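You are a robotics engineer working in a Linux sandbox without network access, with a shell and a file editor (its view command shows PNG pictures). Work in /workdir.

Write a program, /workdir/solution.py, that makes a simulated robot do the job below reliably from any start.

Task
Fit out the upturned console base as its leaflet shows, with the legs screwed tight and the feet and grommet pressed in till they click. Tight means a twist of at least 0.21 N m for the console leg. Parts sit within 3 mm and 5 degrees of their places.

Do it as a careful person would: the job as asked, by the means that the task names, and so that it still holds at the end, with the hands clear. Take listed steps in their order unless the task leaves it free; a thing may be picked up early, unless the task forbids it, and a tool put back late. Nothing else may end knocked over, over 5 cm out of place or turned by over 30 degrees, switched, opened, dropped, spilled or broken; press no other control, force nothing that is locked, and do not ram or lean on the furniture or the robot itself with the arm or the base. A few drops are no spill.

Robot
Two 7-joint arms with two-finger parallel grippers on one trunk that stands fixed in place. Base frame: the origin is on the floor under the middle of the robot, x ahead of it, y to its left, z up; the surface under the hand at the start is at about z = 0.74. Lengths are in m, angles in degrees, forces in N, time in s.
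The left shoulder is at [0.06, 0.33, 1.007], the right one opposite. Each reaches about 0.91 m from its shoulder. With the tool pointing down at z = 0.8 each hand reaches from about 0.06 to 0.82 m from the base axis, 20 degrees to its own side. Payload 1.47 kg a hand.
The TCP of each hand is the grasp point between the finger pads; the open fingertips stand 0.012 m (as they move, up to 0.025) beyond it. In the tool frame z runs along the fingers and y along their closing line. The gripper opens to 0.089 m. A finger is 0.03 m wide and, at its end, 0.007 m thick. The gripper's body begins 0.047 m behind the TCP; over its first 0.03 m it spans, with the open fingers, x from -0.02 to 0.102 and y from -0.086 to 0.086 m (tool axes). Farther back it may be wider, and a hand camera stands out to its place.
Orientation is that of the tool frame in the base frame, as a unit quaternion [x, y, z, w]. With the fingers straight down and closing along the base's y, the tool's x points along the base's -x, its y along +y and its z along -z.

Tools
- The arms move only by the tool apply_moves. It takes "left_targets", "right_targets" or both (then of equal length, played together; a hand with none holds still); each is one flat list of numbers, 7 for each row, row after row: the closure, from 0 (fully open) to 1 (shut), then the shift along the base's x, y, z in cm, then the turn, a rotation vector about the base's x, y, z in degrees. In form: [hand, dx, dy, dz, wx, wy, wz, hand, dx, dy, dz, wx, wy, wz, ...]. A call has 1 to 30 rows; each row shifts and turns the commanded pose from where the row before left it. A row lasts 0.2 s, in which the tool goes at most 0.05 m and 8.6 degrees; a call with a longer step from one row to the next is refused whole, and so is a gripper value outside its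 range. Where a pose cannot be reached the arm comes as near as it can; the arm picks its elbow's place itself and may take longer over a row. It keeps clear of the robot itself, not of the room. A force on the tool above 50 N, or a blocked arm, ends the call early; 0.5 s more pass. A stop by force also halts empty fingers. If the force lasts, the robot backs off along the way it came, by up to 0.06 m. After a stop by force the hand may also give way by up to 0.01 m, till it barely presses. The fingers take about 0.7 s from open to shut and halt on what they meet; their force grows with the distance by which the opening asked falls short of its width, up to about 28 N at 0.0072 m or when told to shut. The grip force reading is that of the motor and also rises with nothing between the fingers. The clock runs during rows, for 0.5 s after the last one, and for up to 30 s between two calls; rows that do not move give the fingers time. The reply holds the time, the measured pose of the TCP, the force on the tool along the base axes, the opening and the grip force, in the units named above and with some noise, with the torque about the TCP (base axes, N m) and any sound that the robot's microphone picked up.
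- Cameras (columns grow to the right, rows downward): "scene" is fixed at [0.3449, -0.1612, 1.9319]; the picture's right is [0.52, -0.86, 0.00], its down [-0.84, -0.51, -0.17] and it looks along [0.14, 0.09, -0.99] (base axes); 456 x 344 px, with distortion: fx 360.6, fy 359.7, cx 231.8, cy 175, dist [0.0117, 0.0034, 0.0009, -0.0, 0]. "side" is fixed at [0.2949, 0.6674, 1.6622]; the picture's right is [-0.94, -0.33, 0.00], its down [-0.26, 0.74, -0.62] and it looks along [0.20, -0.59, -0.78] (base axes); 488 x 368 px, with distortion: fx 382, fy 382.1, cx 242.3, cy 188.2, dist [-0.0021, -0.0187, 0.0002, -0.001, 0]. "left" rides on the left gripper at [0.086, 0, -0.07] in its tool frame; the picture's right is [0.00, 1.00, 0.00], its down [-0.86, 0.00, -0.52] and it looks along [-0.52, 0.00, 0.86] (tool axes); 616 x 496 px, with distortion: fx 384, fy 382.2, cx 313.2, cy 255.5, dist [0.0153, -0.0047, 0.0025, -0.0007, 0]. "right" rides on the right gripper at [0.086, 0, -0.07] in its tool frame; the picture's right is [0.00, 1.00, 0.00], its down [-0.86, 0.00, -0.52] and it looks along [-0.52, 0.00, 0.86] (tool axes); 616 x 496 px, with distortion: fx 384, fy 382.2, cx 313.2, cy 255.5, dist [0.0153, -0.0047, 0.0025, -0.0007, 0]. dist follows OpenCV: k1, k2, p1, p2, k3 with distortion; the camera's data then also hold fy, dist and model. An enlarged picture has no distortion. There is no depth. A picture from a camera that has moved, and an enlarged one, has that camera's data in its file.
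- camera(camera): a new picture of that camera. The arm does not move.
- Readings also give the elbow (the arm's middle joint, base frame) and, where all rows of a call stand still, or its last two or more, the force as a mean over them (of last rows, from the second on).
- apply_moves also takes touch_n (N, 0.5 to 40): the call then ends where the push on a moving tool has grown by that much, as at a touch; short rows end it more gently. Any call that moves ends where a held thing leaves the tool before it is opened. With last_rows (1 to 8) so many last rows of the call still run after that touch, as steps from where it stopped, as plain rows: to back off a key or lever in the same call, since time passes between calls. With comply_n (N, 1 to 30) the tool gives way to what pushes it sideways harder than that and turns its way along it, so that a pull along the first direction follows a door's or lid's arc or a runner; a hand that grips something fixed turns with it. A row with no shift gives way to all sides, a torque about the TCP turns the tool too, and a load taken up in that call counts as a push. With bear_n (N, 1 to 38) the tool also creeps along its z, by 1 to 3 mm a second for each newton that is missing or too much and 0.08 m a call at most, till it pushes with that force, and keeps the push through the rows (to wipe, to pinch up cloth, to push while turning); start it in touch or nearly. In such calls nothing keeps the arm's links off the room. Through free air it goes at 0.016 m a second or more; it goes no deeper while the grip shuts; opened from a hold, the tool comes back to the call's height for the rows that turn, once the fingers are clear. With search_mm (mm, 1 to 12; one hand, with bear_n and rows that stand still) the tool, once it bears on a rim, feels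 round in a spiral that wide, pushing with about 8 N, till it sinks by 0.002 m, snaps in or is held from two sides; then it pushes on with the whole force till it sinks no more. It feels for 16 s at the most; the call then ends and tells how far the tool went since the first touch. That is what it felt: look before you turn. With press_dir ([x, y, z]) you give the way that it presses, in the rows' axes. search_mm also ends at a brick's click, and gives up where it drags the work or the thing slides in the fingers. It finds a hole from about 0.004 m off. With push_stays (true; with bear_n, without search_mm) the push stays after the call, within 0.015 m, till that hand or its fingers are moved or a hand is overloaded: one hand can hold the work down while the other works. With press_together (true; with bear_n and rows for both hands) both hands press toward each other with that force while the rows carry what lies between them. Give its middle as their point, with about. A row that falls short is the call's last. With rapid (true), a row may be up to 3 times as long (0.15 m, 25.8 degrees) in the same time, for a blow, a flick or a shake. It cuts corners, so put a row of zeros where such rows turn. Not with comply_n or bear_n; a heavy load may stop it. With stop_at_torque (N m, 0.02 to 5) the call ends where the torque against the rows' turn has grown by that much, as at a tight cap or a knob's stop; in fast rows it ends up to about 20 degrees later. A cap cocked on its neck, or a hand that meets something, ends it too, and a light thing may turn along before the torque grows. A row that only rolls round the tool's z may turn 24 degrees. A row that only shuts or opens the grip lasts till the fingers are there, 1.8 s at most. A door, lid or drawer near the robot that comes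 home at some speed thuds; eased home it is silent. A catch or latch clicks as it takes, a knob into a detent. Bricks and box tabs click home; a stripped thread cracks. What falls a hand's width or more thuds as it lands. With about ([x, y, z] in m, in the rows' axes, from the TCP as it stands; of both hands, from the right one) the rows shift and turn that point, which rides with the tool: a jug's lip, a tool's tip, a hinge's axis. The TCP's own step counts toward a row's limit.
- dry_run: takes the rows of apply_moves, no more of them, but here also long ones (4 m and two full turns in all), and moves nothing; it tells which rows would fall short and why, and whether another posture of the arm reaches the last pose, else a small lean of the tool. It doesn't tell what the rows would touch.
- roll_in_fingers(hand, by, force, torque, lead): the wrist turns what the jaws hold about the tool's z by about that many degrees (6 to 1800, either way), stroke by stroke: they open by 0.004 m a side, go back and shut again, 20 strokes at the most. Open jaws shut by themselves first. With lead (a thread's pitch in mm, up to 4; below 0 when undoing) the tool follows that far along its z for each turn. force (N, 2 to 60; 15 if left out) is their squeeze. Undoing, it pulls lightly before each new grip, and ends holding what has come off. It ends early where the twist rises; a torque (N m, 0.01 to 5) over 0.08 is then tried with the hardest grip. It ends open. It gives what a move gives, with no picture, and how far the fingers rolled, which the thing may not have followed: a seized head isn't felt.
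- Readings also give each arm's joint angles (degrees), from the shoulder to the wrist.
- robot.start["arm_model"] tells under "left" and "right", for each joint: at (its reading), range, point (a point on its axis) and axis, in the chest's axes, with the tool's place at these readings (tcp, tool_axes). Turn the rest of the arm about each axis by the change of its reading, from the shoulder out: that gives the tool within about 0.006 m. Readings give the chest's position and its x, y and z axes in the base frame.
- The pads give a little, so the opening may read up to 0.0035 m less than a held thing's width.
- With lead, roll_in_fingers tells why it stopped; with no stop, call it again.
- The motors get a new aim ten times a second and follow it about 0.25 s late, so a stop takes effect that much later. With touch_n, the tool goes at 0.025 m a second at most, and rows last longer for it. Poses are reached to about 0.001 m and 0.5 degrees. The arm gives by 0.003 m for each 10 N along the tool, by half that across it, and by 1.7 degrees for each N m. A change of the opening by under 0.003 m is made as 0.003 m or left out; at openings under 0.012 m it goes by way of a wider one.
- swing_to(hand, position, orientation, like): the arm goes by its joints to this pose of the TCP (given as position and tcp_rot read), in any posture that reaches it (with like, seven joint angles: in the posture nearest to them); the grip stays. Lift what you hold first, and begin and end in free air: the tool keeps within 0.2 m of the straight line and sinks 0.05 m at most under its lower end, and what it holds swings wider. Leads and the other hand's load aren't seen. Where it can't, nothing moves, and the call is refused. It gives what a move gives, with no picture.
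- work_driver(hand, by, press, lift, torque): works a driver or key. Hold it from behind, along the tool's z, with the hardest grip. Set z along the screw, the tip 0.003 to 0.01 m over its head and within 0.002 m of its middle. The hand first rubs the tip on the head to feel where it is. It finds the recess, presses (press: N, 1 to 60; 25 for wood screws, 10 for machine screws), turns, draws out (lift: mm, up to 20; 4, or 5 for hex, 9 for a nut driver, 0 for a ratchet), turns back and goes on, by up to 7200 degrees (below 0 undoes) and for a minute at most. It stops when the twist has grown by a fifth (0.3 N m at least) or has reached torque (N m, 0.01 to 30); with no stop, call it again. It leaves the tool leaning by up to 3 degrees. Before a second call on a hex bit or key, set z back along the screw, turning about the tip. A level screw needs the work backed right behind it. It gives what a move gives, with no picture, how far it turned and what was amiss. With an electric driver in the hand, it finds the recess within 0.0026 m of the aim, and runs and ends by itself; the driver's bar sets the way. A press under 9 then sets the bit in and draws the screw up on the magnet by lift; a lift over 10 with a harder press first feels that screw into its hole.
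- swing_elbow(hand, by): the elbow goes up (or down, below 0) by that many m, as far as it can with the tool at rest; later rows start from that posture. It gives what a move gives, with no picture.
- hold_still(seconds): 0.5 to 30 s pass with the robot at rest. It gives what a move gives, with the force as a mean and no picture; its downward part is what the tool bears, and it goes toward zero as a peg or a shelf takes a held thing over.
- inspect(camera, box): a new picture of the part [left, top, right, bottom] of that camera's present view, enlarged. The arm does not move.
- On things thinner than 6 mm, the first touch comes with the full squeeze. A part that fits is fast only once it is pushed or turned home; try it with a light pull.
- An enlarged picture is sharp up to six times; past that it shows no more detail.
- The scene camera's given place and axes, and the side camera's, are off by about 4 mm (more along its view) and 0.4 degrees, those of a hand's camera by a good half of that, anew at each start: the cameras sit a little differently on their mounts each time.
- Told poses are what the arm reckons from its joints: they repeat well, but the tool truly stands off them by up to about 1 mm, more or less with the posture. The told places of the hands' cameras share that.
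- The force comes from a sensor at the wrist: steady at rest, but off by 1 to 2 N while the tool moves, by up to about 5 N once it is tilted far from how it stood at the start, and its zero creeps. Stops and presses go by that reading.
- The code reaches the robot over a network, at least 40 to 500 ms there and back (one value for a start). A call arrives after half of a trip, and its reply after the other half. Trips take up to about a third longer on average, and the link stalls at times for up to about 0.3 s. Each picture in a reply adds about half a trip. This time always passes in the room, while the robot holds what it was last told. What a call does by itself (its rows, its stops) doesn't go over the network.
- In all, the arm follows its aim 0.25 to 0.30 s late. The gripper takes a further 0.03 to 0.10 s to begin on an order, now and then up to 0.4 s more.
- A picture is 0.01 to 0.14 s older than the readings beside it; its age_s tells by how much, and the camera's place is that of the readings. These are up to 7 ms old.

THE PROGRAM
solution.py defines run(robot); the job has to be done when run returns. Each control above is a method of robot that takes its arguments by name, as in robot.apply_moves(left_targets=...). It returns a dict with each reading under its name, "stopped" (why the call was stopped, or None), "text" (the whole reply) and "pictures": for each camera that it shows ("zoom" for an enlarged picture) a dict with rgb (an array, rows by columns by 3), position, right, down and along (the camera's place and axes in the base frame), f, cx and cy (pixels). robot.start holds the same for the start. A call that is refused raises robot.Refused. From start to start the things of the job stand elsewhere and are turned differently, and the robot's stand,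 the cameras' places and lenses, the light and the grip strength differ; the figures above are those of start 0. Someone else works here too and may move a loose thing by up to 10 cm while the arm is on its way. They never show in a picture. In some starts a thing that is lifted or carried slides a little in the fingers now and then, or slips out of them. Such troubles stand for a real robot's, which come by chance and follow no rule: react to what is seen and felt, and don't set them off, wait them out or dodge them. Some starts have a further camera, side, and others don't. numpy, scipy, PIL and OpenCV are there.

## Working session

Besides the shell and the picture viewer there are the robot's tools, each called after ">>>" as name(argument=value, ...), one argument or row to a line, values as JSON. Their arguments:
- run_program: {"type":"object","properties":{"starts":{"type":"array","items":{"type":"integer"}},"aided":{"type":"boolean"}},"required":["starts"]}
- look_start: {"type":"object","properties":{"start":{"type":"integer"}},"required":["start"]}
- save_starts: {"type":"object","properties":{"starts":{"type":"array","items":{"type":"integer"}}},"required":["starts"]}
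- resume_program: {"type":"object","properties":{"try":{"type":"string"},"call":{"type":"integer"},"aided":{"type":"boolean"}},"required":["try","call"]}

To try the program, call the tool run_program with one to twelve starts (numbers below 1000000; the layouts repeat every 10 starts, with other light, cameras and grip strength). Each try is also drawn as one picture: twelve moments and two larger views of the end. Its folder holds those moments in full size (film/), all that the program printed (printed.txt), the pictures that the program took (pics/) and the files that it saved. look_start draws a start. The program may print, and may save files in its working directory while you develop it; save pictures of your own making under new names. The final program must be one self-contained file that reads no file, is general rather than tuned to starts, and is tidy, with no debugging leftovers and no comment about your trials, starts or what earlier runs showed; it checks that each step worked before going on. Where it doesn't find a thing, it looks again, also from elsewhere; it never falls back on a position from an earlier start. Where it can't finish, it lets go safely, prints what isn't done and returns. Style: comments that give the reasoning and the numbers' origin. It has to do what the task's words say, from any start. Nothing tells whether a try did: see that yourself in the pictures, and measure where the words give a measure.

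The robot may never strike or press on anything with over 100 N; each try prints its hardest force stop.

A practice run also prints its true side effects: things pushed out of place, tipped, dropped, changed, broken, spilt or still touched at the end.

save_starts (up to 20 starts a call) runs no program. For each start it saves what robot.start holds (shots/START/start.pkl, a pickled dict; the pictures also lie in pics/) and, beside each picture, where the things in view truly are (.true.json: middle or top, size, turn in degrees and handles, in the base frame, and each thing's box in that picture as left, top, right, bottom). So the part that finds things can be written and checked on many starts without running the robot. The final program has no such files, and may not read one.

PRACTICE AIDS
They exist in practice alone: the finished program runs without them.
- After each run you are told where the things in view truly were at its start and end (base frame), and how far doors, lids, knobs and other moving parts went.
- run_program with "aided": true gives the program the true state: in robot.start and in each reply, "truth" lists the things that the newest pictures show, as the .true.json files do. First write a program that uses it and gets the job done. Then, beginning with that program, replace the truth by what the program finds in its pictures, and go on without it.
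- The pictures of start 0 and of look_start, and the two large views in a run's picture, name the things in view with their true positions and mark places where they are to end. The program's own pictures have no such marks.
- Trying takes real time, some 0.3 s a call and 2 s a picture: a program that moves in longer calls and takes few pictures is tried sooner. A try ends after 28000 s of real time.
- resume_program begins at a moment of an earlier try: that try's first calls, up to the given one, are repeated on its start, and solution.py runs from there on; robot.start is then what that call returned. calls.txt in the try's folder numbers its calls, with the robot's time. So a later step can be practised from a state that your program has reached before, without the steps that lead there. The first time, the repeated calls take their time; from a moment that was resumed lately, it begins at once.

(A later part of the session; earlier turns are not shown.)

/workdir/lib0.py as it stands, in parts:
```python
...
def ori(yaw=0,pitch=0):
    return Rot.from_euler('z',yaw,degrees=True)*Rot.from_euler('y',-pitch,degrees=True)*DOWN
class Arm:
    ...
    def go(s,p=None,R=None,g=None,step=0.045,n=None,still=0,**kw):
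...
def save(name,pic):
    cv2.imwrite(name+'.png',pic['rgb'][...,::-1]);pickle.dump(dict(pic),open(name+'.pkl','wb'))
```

>>> run_program(
  starts=[0],
  aided=true,
)

```text
start 0: the program ran to its end; ended at 37 s after 34 calls; force stops 0; side effects: none; picture: runs/002_start0/film.png
truly, at the start (base frame, m): leg plate middle [0.319, 0.116, 0.751], turned -22.0 degrees; leg plate middle [0.434, -0.078, 0.751], turned -14.0 degrees; leg plate middle [0.742, 0.159, 0.751], turned 166.0 degrees; leg plate middle [0.51, -0.35, 0.755], turned -90.0 degrees; plinth board middle [0.62, 0.416, 0.775], turned 180.0 degrees; plinth board middle [0.62, -0.456, 0.775], turned 0.0 degrees; console leg middle [0.429, -0.002, 0.756], turned -127.0 degrees; glide foot middle [0.764, 0.285, 0.751], turned -63.0 degrees; console leg middle [0.38, -0.454, 0.756], turned 41.0 degrees; glide foot middle [0.414, -0.197, 0.751], turned -173.0 degrees; console leg middle [0.721, 0.056, 0.756], turned -125.0 degrees; glide foot middle [0.325, 0.042, 0.751], turned 126.0 degrees; console leg middle [0.811, -0.274, 0.756], turned -156.0 degrees; glide foot middle [0.324, -0.21, 0.751], turned -179.0 degrees; cable grommet middle [0.743, -0.361, 0.751], turned -119.0 degrees; console base middle [0.585, -0.02, 0.773], turned -90.0 degrees
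truly, at the end (base frame, m): leg plate middle [0.319, 0.116, 0.751], turned -22.0 degrees; leg plate middle [0.434, -0.078, 0.751], turned -14.0 degrees; leg plate middle [0.742, 0.159, 0.751], turned 166.0 degrees; leg plate middle [0.51, -0.35, 0.755], turned -90.0 degrees; plinth board middle [0.62, 0.416, 0.775], turned 180.0 degrees; plinth board middle [0.62, -0.456, 0.775], turned 0.0 degrees; console leg middle [0.429, -0.002, 0.756], turned -127.0 degrees; glide foot middle [0.764, 0.285, 0.751], turned -63.0 degrees; console leg middle [0.38, -0.454, 0.756], turned 41.0 degrees; glide foot middle [0.414, -0.197, 0.751], turned -173.0 degrees; console leg middle [0.721, 0.056, 0.756], turned -125.0 degrees; glide foot middle [0.325, 0.042, 0.751], turned 126.0 degrees; console leg middle [0.811, -0.274, 0.756], turned -156.0 degrees; glide foot middle [0.324, -0.21, 0.751], turned -179.0 degrees; cable grommet middle [0.743, -0.361, 0.751], turned -119.0 degrees; console base middle [0.585, -0.02, 0.773], turned -90.0 degrees
/workdir/runs/002_start0
0.9867911338806152 t: 2.1
left_position: [0.6201, 0.0201, 1.0199]
left_tcp_rot: [-0.001, 0.976, -0.001, 0.216]
left_force: [0.5, -1.1, 0.6]
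left_ft_torque: [0.15, 0.1, 0.05]
left_grip_width: 0.0888
left_finger_force: 0.1
left_joint angles: [28.8, 16.5, 4.3, 94.9, -19.2, 48.8, -137.0]
left_elbow: [0.1749, 0.262, 1.273]
right_position: [0.4607, -0.4013, 1.0776]
right_tcp_rot: [0.001, 1.0, 0.0, 0.0]
right_force: [-0.3, 0.2, 0.0]
right_ft_torque: [-0.03, -0.05, 0.0]
right_grip_width: 0.0888
right_finger_force: 0.0
right_joint angles: [-60.9, -20.0, 42.3, 113.0, 13.4, 82.3, 157.8]
right_elbow: [0.06, -0.2569, 1.2961]
left joints allow a turn about the tool's z of: [40.0, -350.0]
chest position: [-0.0, -0.0001, 1.0071]
chest axes: [[1.0, 0.0, 0.0], [0.0, 1.0, 0.0], [0.0, 0.0, 1.0]] <class 'dict'> [] ['stopped', 'text', 't', 'left_position', 'left_tcp_rot', 'left_force', 'left_ft_torque', 'left_grip_width', 'left_finger_force', 'left_joint angles', 'left_elbow', 'right_position', 'right_tcp_rot', 'right_force', 'right_ft_torque', 'right_grip_width', 'right_finger_force', 'right_joint angles', 'right_elbow', "left joints allow a turn about the tool's z of", 'chest position', 'chest axes', 'truth', 'pictures']
1.5231661796569824 taken ['left']
3.0229759216308594 2.17 times; it has an f, cx and cy of its own {'position': array([0.5119, 0.0214, 1.0466]), 'right': array([-2.0e-04,  1.0e+00, -2.6e-03]), 'down': array([0.5572, 0.0023, 0.8304]), 'along': array([ 0.8304, -0.0012, -0.5572]), 'f': 835.1, 'cx': 54.9, 'cy': 121.6, 'age_s': 0.016, 'rgb': (500, 616, 3)}
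4.6948466300964355 2.77 times; it has an f, cx and cy of its own {'position': array([ 0.3449, -0.1612,  1.9319]), 'right': array([ 0.5181, -0.8553,  0.    ]), 'down': array([-0.8432, -0.5108, -0.1676]), 'along': array([ 0.1434,  0.0868, -0.9859]), 'f': 997.7, 'cx': 74.1, 'cy': 484.9, 'age_s': 0.078, 'rgb': (347, 456, 3)}
23.051745176315308
```

```bash
cd /workdir; ls runs/002_start0 runs/002_start0/*/; cat runs/002_start0/calls.txt | cut -c1-200 | head; cat > mont.py <<'E'
import cv2,sys,numpy as np
# mont.py out cols scale rot files...
out,cols,sc,rot=sys.argv[1],int(sys.argv[2]),float(sys.argv[3]),int(sys.argv[4])
ims=[]
for f in sys.argv[5:]:
    i=cv2.imread(f)
    if rot: i=np.ascontiguousarray(i[::-1,::-1])
    i=cv2.resize(i,None,fx=sc,fy=sc,interpolation=cv2.INTER_CUBIC if sc>=1 else cv2.INTER_AREA)
    cv2.putText(i,f.split('/')[-1][:-4],(4,14),0,0.45,(0,255,255),1);ims.append(i)
h=max(i.shape[0] for i in ims);w=max(i.shape[1] for i in ims)
rows=(len(ims)+cols-1)//cols
M=np.zeros((rows*h,cols*w,3),np.uint8)
for k,i in enumerate(ims): M[k//cols*h:k//cols*h+i.shape[0],k%cols*w:k%cols*w+i.shape[1]]=i
cv2.imwrite(out,M)
E
R=runs/002_start0; python3 mont.py v/a.png 3 1 1 $R/leaf.png $R/leafz?.png $R/scenez.png; python3 mont.py v/b.png 3 1 1 $R/c?.png
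```

```text
runs/002_start0:
c0.pkl
c0.png
c1.pkl
c1.png
c2.pkl
c2.png
c3.pkl
c3.png
c4.pkl
c4.png
c5.pkl
c5.png
c6.pkl
c6.png
calls.txt
film
film.png
leaf.pkl
leaf.png
leafz0.pkl
leafz0.png
leafz1.pkl
leafz1.png
leafz2.pkl
leafz2.png
leafz3.pkl
leafz3.png
pics
printed.txt
scenez.pkl
scenez.png
solution.py

runs/002_start0/film/:
00_0s.png
01_5s.png
02_5s.png
03_11s.png
04_18s.png
05_18s.png
06_24s.png
07_24s.png
08_30s.png
09_37s.png
10_37s.png
11_37s.png

runs/002_start0/pics/:
000_left.json
000_left.png
000_right.json
000_right.png
000_scene.json
000_scene.png
000_side.json
000_side.png
002_left.json
002_left.png
003_zoom.json
003_zoom.png
004_zoom.json
004_zoom.png
005_zoom.json
005_zoom.png
006_zoom.json
006_zoom.png
009_zoom.json
009_zoom.png
014_left.json
014_left.png
018_left.json
018_left.png
023_left.json
023_left.png
028_left.json
028_left.png
033_left.json
033_left.png
037_left.json
037_left.png
040_right.json
040_right.png
1 2.1 s apply_moves
2 2.1 s camera
3 2.2 s inspect
4 2.3 s inspect
5 2.4 s inspect
6 2.5 s inspect
7 5.4 s apply_moves
8 5.5 s inspect
9 6.7 s apply_moves
10 9.3 s apply_moves
```

View /workdir/v/a.png

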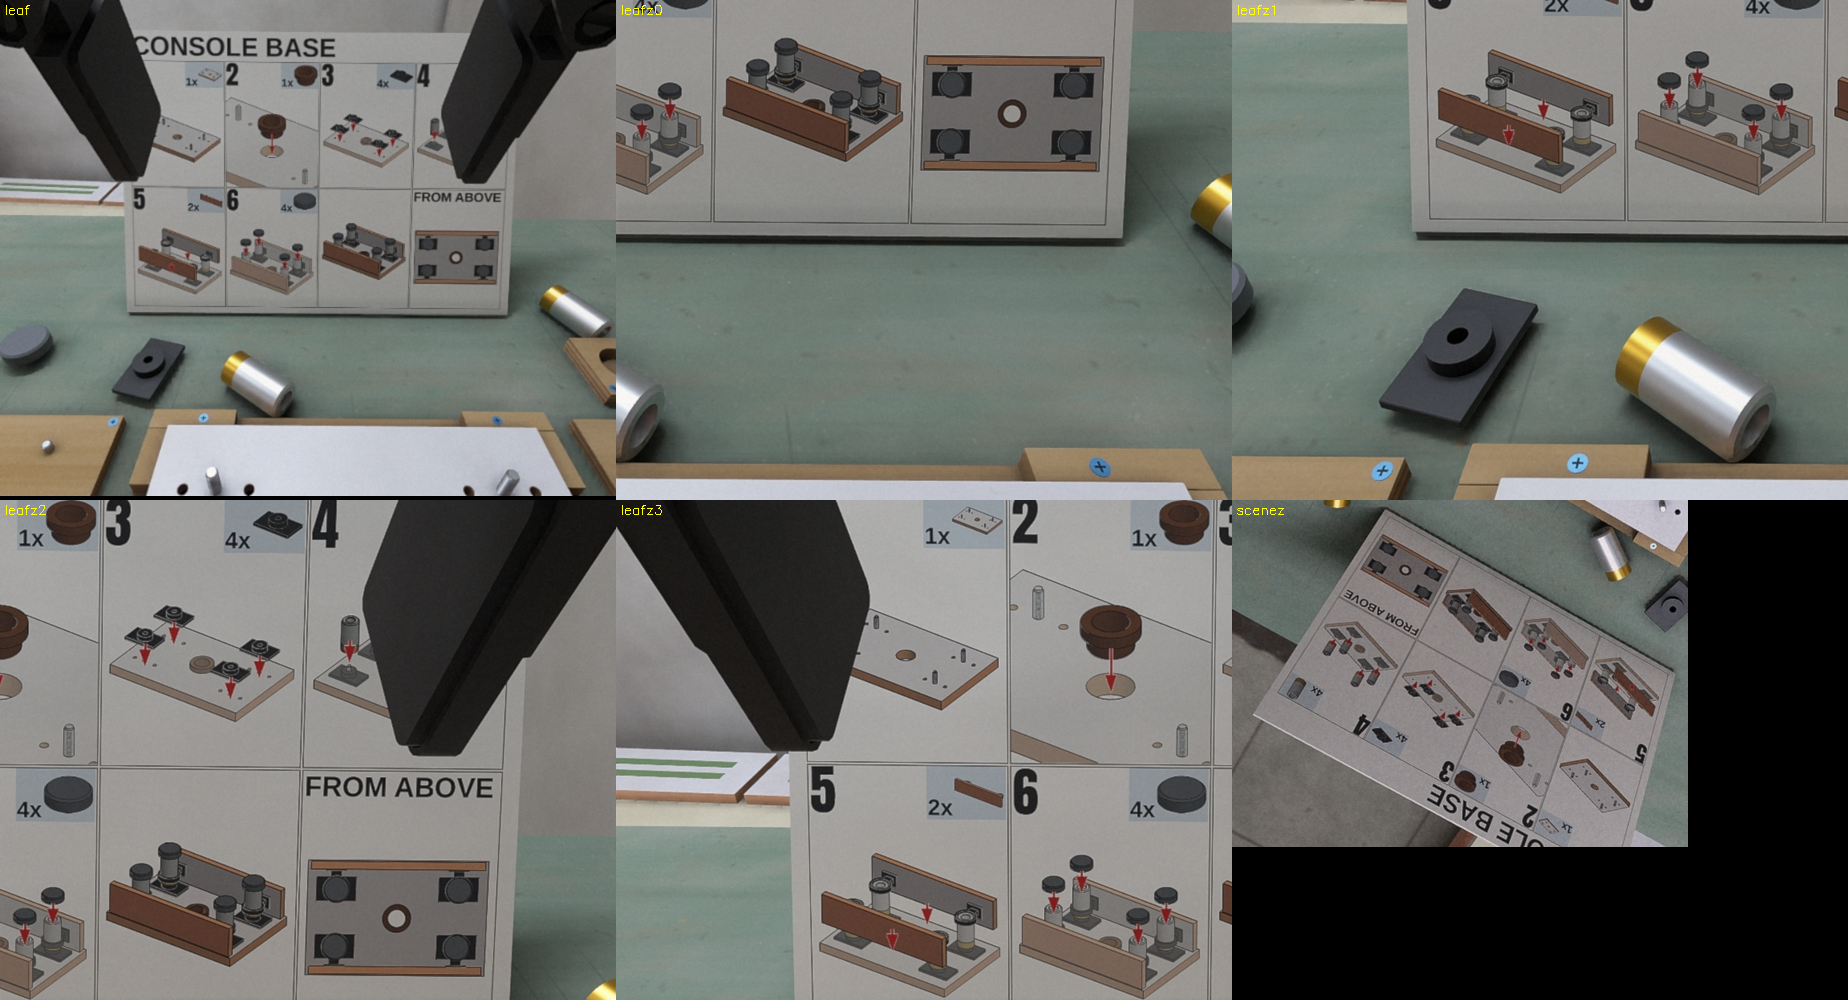

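View /workdir/v/b.png

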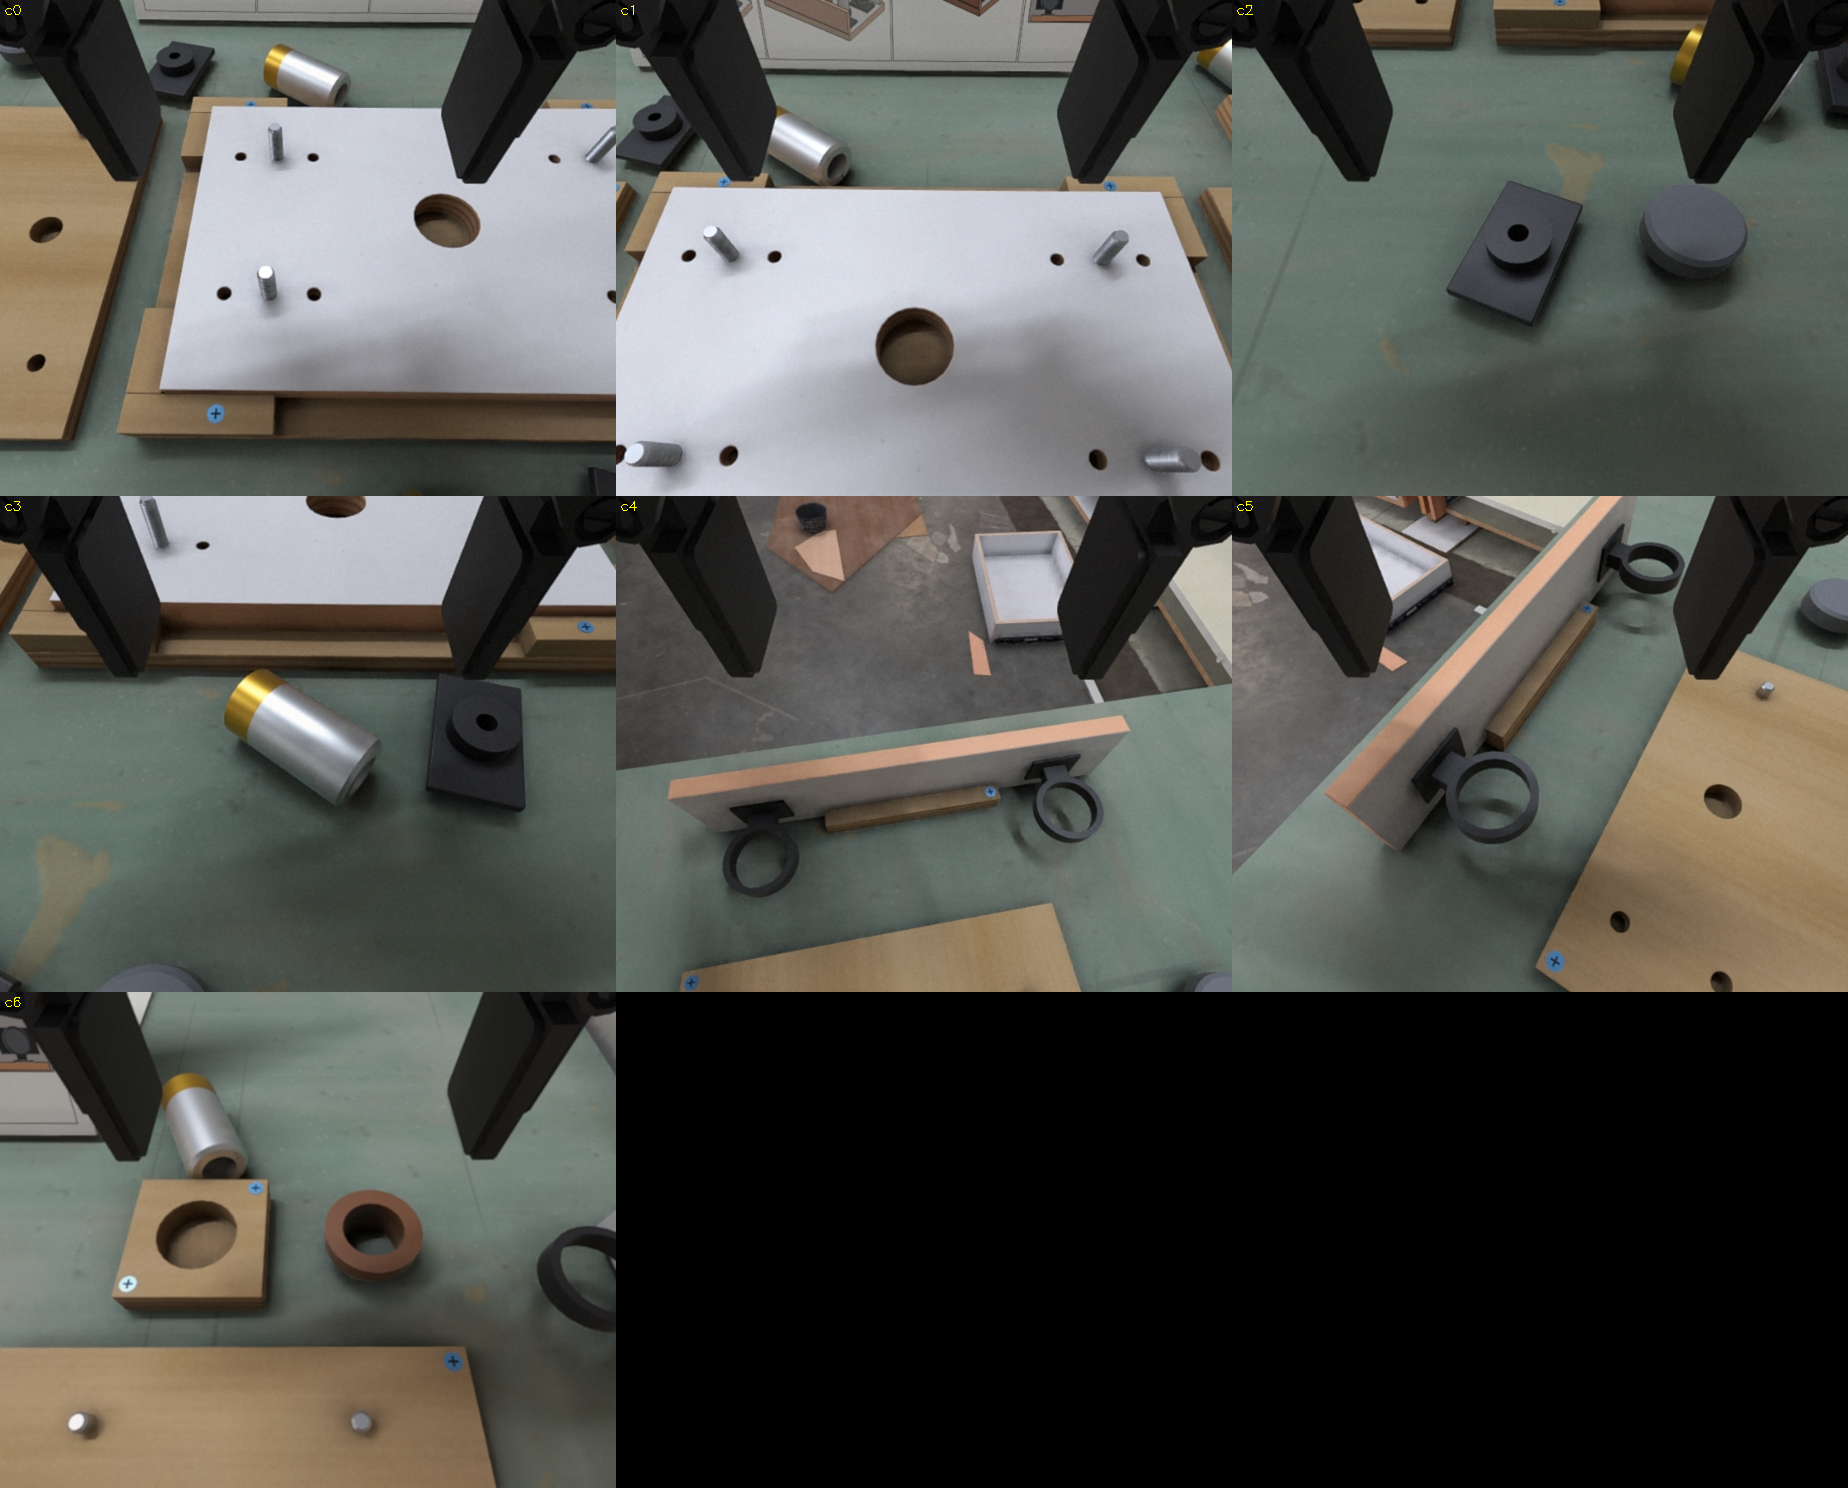

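```bash
cd /workdir; cat >> lib0.py <<'E'
def proj(pic,P):
    d=np.atleast_2d(P)-pic['position'];z=d@pic['along']
    return np.c_[d@pic['right']/z*pic['f']+pic['cx'],d@pic['down']/z*pic.get('fy',pic['f'])+pic['cy']]
def snap(robot,cam,name,P=None,rad=0.045):
    pic=robot.camera(camera=cam)['pictures'][cam];save(name,pic)
    if P is not None:
        u,v=proj(pic,P)[0];h=rad*pic['f']/((np.array(P)-pic['position'])@pic['along'])
        H,W=pic['rgb'].shape[:2]
        b=[max(0,int(u-h*1.24)),max(0,int(v-h)),min(W,int(u+h*1.24)),min(H,int(v+h))]
        try: save(name+'z',robot.inspect(camera=cam,box=b)['pictures']['zoom'])
        except robot.Refused as e: print(name,b,e)
E
cat lib0.py > solution.py; cat >> solution.py <<'E'
def run(robot):
    L=Arm(robot,'left');R=Arm(robot,'right')
    L.go([0.66,0.02,1.04],ori(0,38))
    snap(robot,'left','leaf')
    pic=robot.camera(camera='left')['pictures']['left']
    for k,b in enumerate([[100,130,310,300],[300,130,510,300],[100,0,310,170],[300,0,510,170]]):
        r=robot.inspect(camera='left',box=b);save(f'leafz{k}',r['pictures']['zoom'])
    L.go([0.585,-0.02,1.0],ori(0,0))
    for A,O,oy in((L,R,-0.45),(R,L,0.45)):
        O.go([0.4,oy,1.05])
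        for k,(y,z,pt) in enumerate([(0,0.96,0),(45,0.88,0),(90,0.96,0),(135,0.90,-15),(180,0.96,0),(180,0.87,0),(225,1.03,0),(270,0.94,0),(180,0.9,15)]):
            r=A.go([0.585,-0.02,z],ori(y,pt),still=2);print(y,r[A.n+'_position'],r[A.n+'_joint angles'],r[A.n+'_force'],r['stopped'])
            snap(robot,A.n,f'cal_{A.n}{k}',[0.585,-0.02,0.768],0.11)
        A.go([0.5,-oy*0.5,1.0],ori(90))
    R.go([0.45,-0.12,1.05],ori(90,59))
    L.go([0.45,0.2,1.0],ori(180))
    for name,p,y in(('plate',[0.319,0.116,0.757],158),('foot',[0.325,0.042,0.760],180),('leg',[0.721,0.056,0.760],235)):
        L.go([p[0],p[1],0.92],ori(y));L.go([p[0],p[1],0.83]);snap(robot,'left','pre_'+name,p)
        L.go(g=0.3,still=3);r=L.go(p,touch_n=6);print(r['text'][:330]);r=L.go(g=1,still=3);print(name,r['left_grip_width'],r['left_finger_force'])
        L.go([p[0],p[1],0.90]);L.go([0.585,0.02,0.85],ori(180));snap(robot,'left','held_'+name,L.p)
        L.go([0.45,0.05,1.0],ori(180));snap(robot,'right','side_'+name,L.p)
        L.go([0.45,0.05,1.0],ori(270));snap(robot,'right','side2_'+name,L.p)
        L.go([0.45,0.05,1.0],ori(270,40));snap(robot,'right','side3_'+name,L.p)
        L.go([p[0],p[1],0.92],ori(y));L.go([p[0],p[1],0.78]);L.go(p,touch_n=6);L.go(g=0.3,still=3);L.go([p[0],p[1],0.92]);L.go(g=0)
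    L.go([0.4,0.4,1.0],ori(180))
    R.go([0.6,-0.3,1.0],ori(180))
    p=[0.743,-0.361,0.762]
    R.go([p[0],p[1],0.83],ori(90));snap(robot,'right','pre_grommet',p);R.go(g=0.3,still=3);R.go(p,touch_n=6);r=R.go(g=1,still=3);print(r['right_grip_width'])
    R.go([p[0],p[1],0.92]);R.go([0.585,-0.05,0.85],ori(180));snap(robot,'right','held_grommet',R.p)
    R.go([0.45,-0.05,1.0],ori(180));L.go([0.45,0.12,1.05],ori(270,59));snap(robot,'left','side_grommet',R.p)
    R.go(R=ori(90));snap(robot,'left','side2_grommet',R.p)
    L.go([0.4,0.4,1.0],ori(180))
    R.go([0.585,-0.02,0.80],ori(180))
    r=R.go([0.585,-0.02,0.765],touch_n=5);print(r['text'])
    r=R.go(still=8,bear_n=30,search_mm=3);print(r['text'],list(r))
    r=R.go(g=0.3,still=3);r=R.go([0.585,-0.02,0.85]);snap(robot,'right','in_grommet',[0.585,-0.02,0.77])
E
```

```text
(no output)
```

>>> run_program(
  starts=[0],
  aided=true,
)

```text
start 0: the program ran to its end; ended at 222 s after 173 calls; force stops 0; side effects: none; picture: runs/003_start0/film.png
truly, at the start (base frame, m): leg plate middle [0.319, 0.116, 0.751], turned -22.0 degrees; leg plate middle [0.434, -0.078, 0.751], turned -14.0 degrees; leg plate middle [0.742, 0.159, 0.751], turned 166.0 degrees; leg plate middle [0.51, -0.35, 0.755], turned -90.0 degrees; plinth board middle [0.62, 0.416, 0.775], turned 180.0 degrees; plinth board middle [0.62, -0.456, 0.775], turned 0.0 degrees; console leg middle [0.429, -0.002, 0.756], turned -127.0 degrees; glide foot middle [0.764, 0.285, 0.751], turned -63.0 degrees; console leg middle [0.38, -0.454, 0.756], turned 41.0 degrees; glide foot middle [0.414, -0.197, 0.751], turned -173.0 degrees; console leg middle [0.721, 0.056, 0.756], turned -125.0 degrees; glide foot middle [0.325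, 0.042, 0.751], turned 126.0 degrees; console leg middle [0.811, -0.274, 0.756], turned -156.0 degrees; glide foot middle [0.324, -0.21, 0.751], turned -179.0 degrees; cable grommet middle [0.743, -0.361, 0.751], turned -119.0 degrees; console base middle [0.585, -0.02, 0.773], turned -90.0 degrees
truly, at the end (base frame, m): leg plate middle [0.319, 0.116, 0.751], turned -22.0 degrees; leg plate middle [0.434, -0.078, 0.751], turned -14.0 degrees; leg plate middle [0.742, 0.159, 0.751], turned 166.0 degrees; leg plate middle [0.51, -0.35, 0.755], turned -90.0 degrees; plinth board middle [0.62, 0.416, 0.775], turned 180.0 degrees; plinth board middle [0.62, -0.456, 0.775], turned 0.0 degrees; console leg middle [0.429, -0.002, 0.756], turned -127.0 degrees; glide foot middle [0.764, 0.285, 0.751], turned -63.0 degrees; console leg middle [0.38, -0.454, 0.756], turned 41.0 degrees; glide foot middle [0.414, -0.197, 0.751], turned -173.0 degrees; console leg middle [0.72, 0.061, 0.756], turned 149.0 degrees; glide foot middle [0.325, 0.042, 0.751], turned 126.0 degrees; console leg middle [0.811, -0.274, 0.756], turned -156.0 degrees; glide foot middle [0.324, -0.21, 0.751], turned -179.0 degrees; cable grommet middle [0.585, -0.021, 0.778], turned -29.0 degrees; console base middle [0.585, -0.02, 0.773], turned -90.0 degrees
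2.3, 0.2, 50.3, -0.3, 67.4, 76.7]
left_elbow: [0.322, 0.22, 1.0971]
right_position: [0.4505, -0.1206, 
leg 0.0 22.7
0.042
t: 201.3
left_position: [0.3998, 0.4009, 0.9994]
left_tcp_rot: [1.0, -0.001, -0.001, -0.003]
left_force: [-0.3, -0.2, 0.1]
left_ft_torque: [0.04, -0.05, 0.0]
left_grip_width: 0.0888
left_finger_force: 0.1
left_joint angles: [3.6, -25.8, -13.0, 135.6, -6.4, 69.8, -6.0]
left_elbow: [-0.02, 0.3469, 1.2928]
right_position: [0.584, -0.0222, 0.7939]
right_tcp_rot: [1.0, -0.002, 0.0, 0.0]
right_force: [0.3, 0.2, 0.0]
right_ft_torque: [-0.02, 0.04, 0.0]
right_grip_width: 0.042
right_finger_force: 27.7
right_joint angles: [-101.4, -100.1, 74.7, 87.5, 101.2, 104.5, -5.8]
right_elbow: [0.1671, -0.055, 0.9689]
right joints allow a turn about the tool's z of: [180.0, -170.0]
chest position: [-0.0001, -0.0002, 1.007]
chest axes: [[1.0, 0.0, 0.0], [0.0, 1.0, 0.0], [0.0, 0.0, 1.0]]
stopped in row 1 (right hand): the force on the tool changed by as much as was asked; the commanded pose now lies on the row's line, as far along as the tool got
t: 218.5
left_position: [0.3996, 0.4008, 0.9995]
left_tcp_rot: [1.0, -0.001, -0.001, -0.003]
left_force: [-0.1, 0.0, 0.4]
left_mean force: [-0.21, -0.03, 0.3]
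left_ft_torque: [0.01, -0.03, 0.0]
left_grip_width: 0.0888
left_finger_force: 0.1
left_joint angles: [3.6, -25.8, -13.0, 135.6, -6.4, 69.8, -6.0]
left_elbow: [-0.02, 0.3469, 1.2928]
right_position: [0.5817, -0.0247, 0.7942]
right_tcp_rot: [1.0, -0.006, 0.002, 0.002]
right_force: [1.6, -4.9, 8.7]
right_mean force: [-0.03, -0.2, 7.9]
right_ft_torque: [0.15, 0.04, 0.03]
right_grip_width: 0.0415
right_finger_force: 27.5
right_joint angles: [-100.0, -96.9, 78.2, 88.3, 97.3, 101.3, -6.2]
right_elbow: [0.1609, -0.051, 0.982]
right joints allow a turn about the tool's z of: [180.0, -170.0]
the right tool went since the first touch: [-0.0024, -0.0025, 0.0002]
chest position: [-0.0002, -0.0003, 1.007]
chest axes: [[1.0, 0.0, 0.0001], [0.0, 1.0, 0.0001], [-0.0001, -0.0001, 1.0]] ['stopped', 'text', 't', 'left_position', 'left_tcp_rot', 'left_force', 'left_mean force', 'left_ft_torque', 'left_grip_width', 'left_finger_force', 'left_joint angles', 'left_elbow', 'right_position', 'right_tcp_rot', 'right_force', 'right_mean force', 'right_ft_torque', 'right_grip_width', 'right_finger_force', 'right_joint angles', 'right_elbow', "right joints allow a turn about the tool's z of", 'the right tool went since the first touch', 'chest position', 'chest axes', 'truth', 'pictures']
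```

```bash
cd /workdir; R=runs/003_start0; head -c 3600 $R/printed.txt; python3 mont.py v/a.png 3 1 1 $R/leaf.png $R/leafz?.png ; python3 mont.py v/b.png 4 0.75 1 $R/side*_platez.png $R/side*_footz.png $R/side*grommetz.png $R/held_{plate,foot,grommet}z.png $R/in_grommetz.png $R/pre*z.png
```

```text
0 [0.5848, -0.0202, 0.9606] [25.2, 33.5, 12.3, 72.5, -6.8, 74.6, -142.5] [0.0, 0.0, 0.2] None
45 [0.5845, -0.02, 0.8803] [31.5, 36.2, 2.9, 80.5, -1.8, 63.6, -100.3] [-0.1, 0.0, -0.2] None
90 [0.585, -0.0203, 0.9604] [36.4, 33.0, -3.9, 72.6, 2.2, 74.3, -57.4] [0.0, -0.1, -0.2] None
135 [0.5849, -0.0204, 0.8997] [42.8, 25.0, -11.2, 100.1, 11.7, 41.0, -19.6] [0.3, -0.2, 0.2] None
180 [0.5847, -0.0198, 0.9602] [46.7, 34.3, -19.3, 72.3, 11.2, 75.1, 27.6] [-0.1, -0.1, -0.3] None
180 [0.585, -0.0197, 0.8699] [46.6, 37.7, -17.7, 81.7, 12.3, 62.4, 26.6] [-0.1, -0.3, -0.1] None
225 [0.5852, -0.02, 1.0305] [49.6, 36.6, -27.9, 58.7, 16.3, 87.9, 71.1] [0.0, -0.1, -0.1] None
270 [0.5849, -0.0206, 0.9405] [56.5, 37.9, -34.0, 74.1, 20.8, 74.2, 112.7] [0.0, -0.2, -0.1] None
180 [0.5852, -0.02, 0.9011] [36.5, 51.3, -12.1, 51.0, 16.3, 91.9, 26.3] [-0.3, 0.8, -0.3] None
0 [0.5832, -0.0187, 0.9585] [-109.5, -87.6, 60.4, 75.0, 95.6, 119.3, 175.3] [0.0, -0.5, 0.1] None
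45 [0.5849, -0.0203, 0.8795] [-106.2, -96.7, 63.8, 82.8, 100.8, 115.0, 130.1] [0.4, 0.1, -0.1] None
90 [0.5845, -0.0202, 0.9593] [-110.5, -88.8, 58.6, 75.0, 97.5, 120.6, 86.3] [0.2, -0.2, -0.4] None
135 [0.5844, -0.0203, 0.8995] [-101.4, -103.4, 56.9, 86.2, 96.4, 110.0, 41.6] [0.4, -0.5, -0.2] None
180 [0.5844, -0.0203, 0.96] [-110.3, -88.7, 58.7, 75.1, 97.2, 120.3, -3.9] [-0.2, 0.2, -0.1] None
180 [0.5844, -0.0202, 0.8693] [-105.9, -98.8, 63.3, 84.0, 102.5, 115.0, -5.0] [0.4, -0.1, -0.4] None
225 [0.5844, -0.0199, 1.0301] [-115.9, -80.7, 54.7, 64.0, 97.2, 125.4, -45.6] [0.0, 0.4, -0.4] None
270 [0.5845, -0.0197, 0.9401] [-110.9, -93.8, 55.6, 77.9, 102.7, 122.3, -93.9] [-0.1, 0.6, -0.2] None
180 [0.5846, -0.0199, 0.9006] [-121.6, -86.9, 66.2, 58.2, 100.8, 126.7, 1.6] [0.1, 0.2, 0.2] None
t: 72.6
left_position: [0.3186, 0.1155, 0.7606]
left_tcp_rot: [0.982, -0.189, 0.0, 0.0]
left_force: [-0.2, 0.8, 1.8]
left_ft_torque: [-0.04, 0.03, -0.02]
left_grip_width: 0.0619
left_finger_force: 0.0
left_joint angles: [24.3, 2.1, 15.1, 156.5, -1.6, 21.5, 19.0]
left_elbow: [0.11, 0.2919, 1.298]
right_position: [0.4505, -0.1205,
plate 0.0379 27.9
t: 103.8
left_position: [0.3255, 0.0419, 0.7606]
left_tcp_rot: [1.0, -0.001, 0.001, -0.001]
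left_force: [-0.9, -0.1, 2.8]
left_ft_torque: [-0.02, 0.02, -0.05]
left_grip_width: 0.0619
left_finger_force: 0.3
left_joint angles: [28.1, 10.6, 18.2, 145.3, -8.2, 24.8, 53.3]
left_elbow: [0.1431, 0.2671, 1.286]
right_position: [0.4505, 
foot 0.0413 27.2
t: 140.1
left_position: [0.7109, 0.0563, 0.7906]
left_tcp_rot: [0.892, 0.451, 0.001, 0.0]
left_force: [0.3, 0.0, 0.8]
left_ft_torque: [0.03, 0.04, -0.01]
left_grip_width: 0.0619
left_finger_force: 0.1
left_joint angles: [22.7, 62.3, 0.2, 50.3, -0.3, 67.4, 76.7]
left_elbow: [0.322, 0.22, 1.0971]
right_position: [0.4505, -0.1206, 
leg 0.0 22.7
0.042
t: 201.3
left_position: [0.3998, 0.4009, 0.9994]
left_tcp_rot: [1.0, -0.001, -0.001, -0.003]
left_force: [-0.3, -0.2, 0.1]
left_ft_torque: [0.04, -0.05, 0.0]
left_grip_width: 0.0888
left_finger_force: 0.1
left_joint angles: [3.6, -25.8, -13.0, 135.6, -6.4, 69.8, -6.0]
left_elbow: [-0.02, 0.3469, 1.2928]
right_position: [0.584, -0.0222, 0.7939]
right_tcp_rot: [1.0, -0.002, 0.0, 0.0]
right_force: [0.3, 0.2, 0.0]
right_ft_torque: [-0.02, 0.04, 0.0]
right_grip_width: 0.042
right_finger_force: 27.7
right_joint angles: [-101.4, -100.1, 74.7, 87.5, 101.2, 104.5, -5.8]
right_elbow: [0.1671, -0.055, 0.9689]
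right joints allow a turn about the tool's z of: [180.0, -170.0]
chest position: [-0.0001, -0.0002, 1.007]
chest axes: [[1.0, 0.0, 0.0], [0.0, 1.0, 0.0], [0.0, 0.0, 1.0]]
stopped in row 1
```

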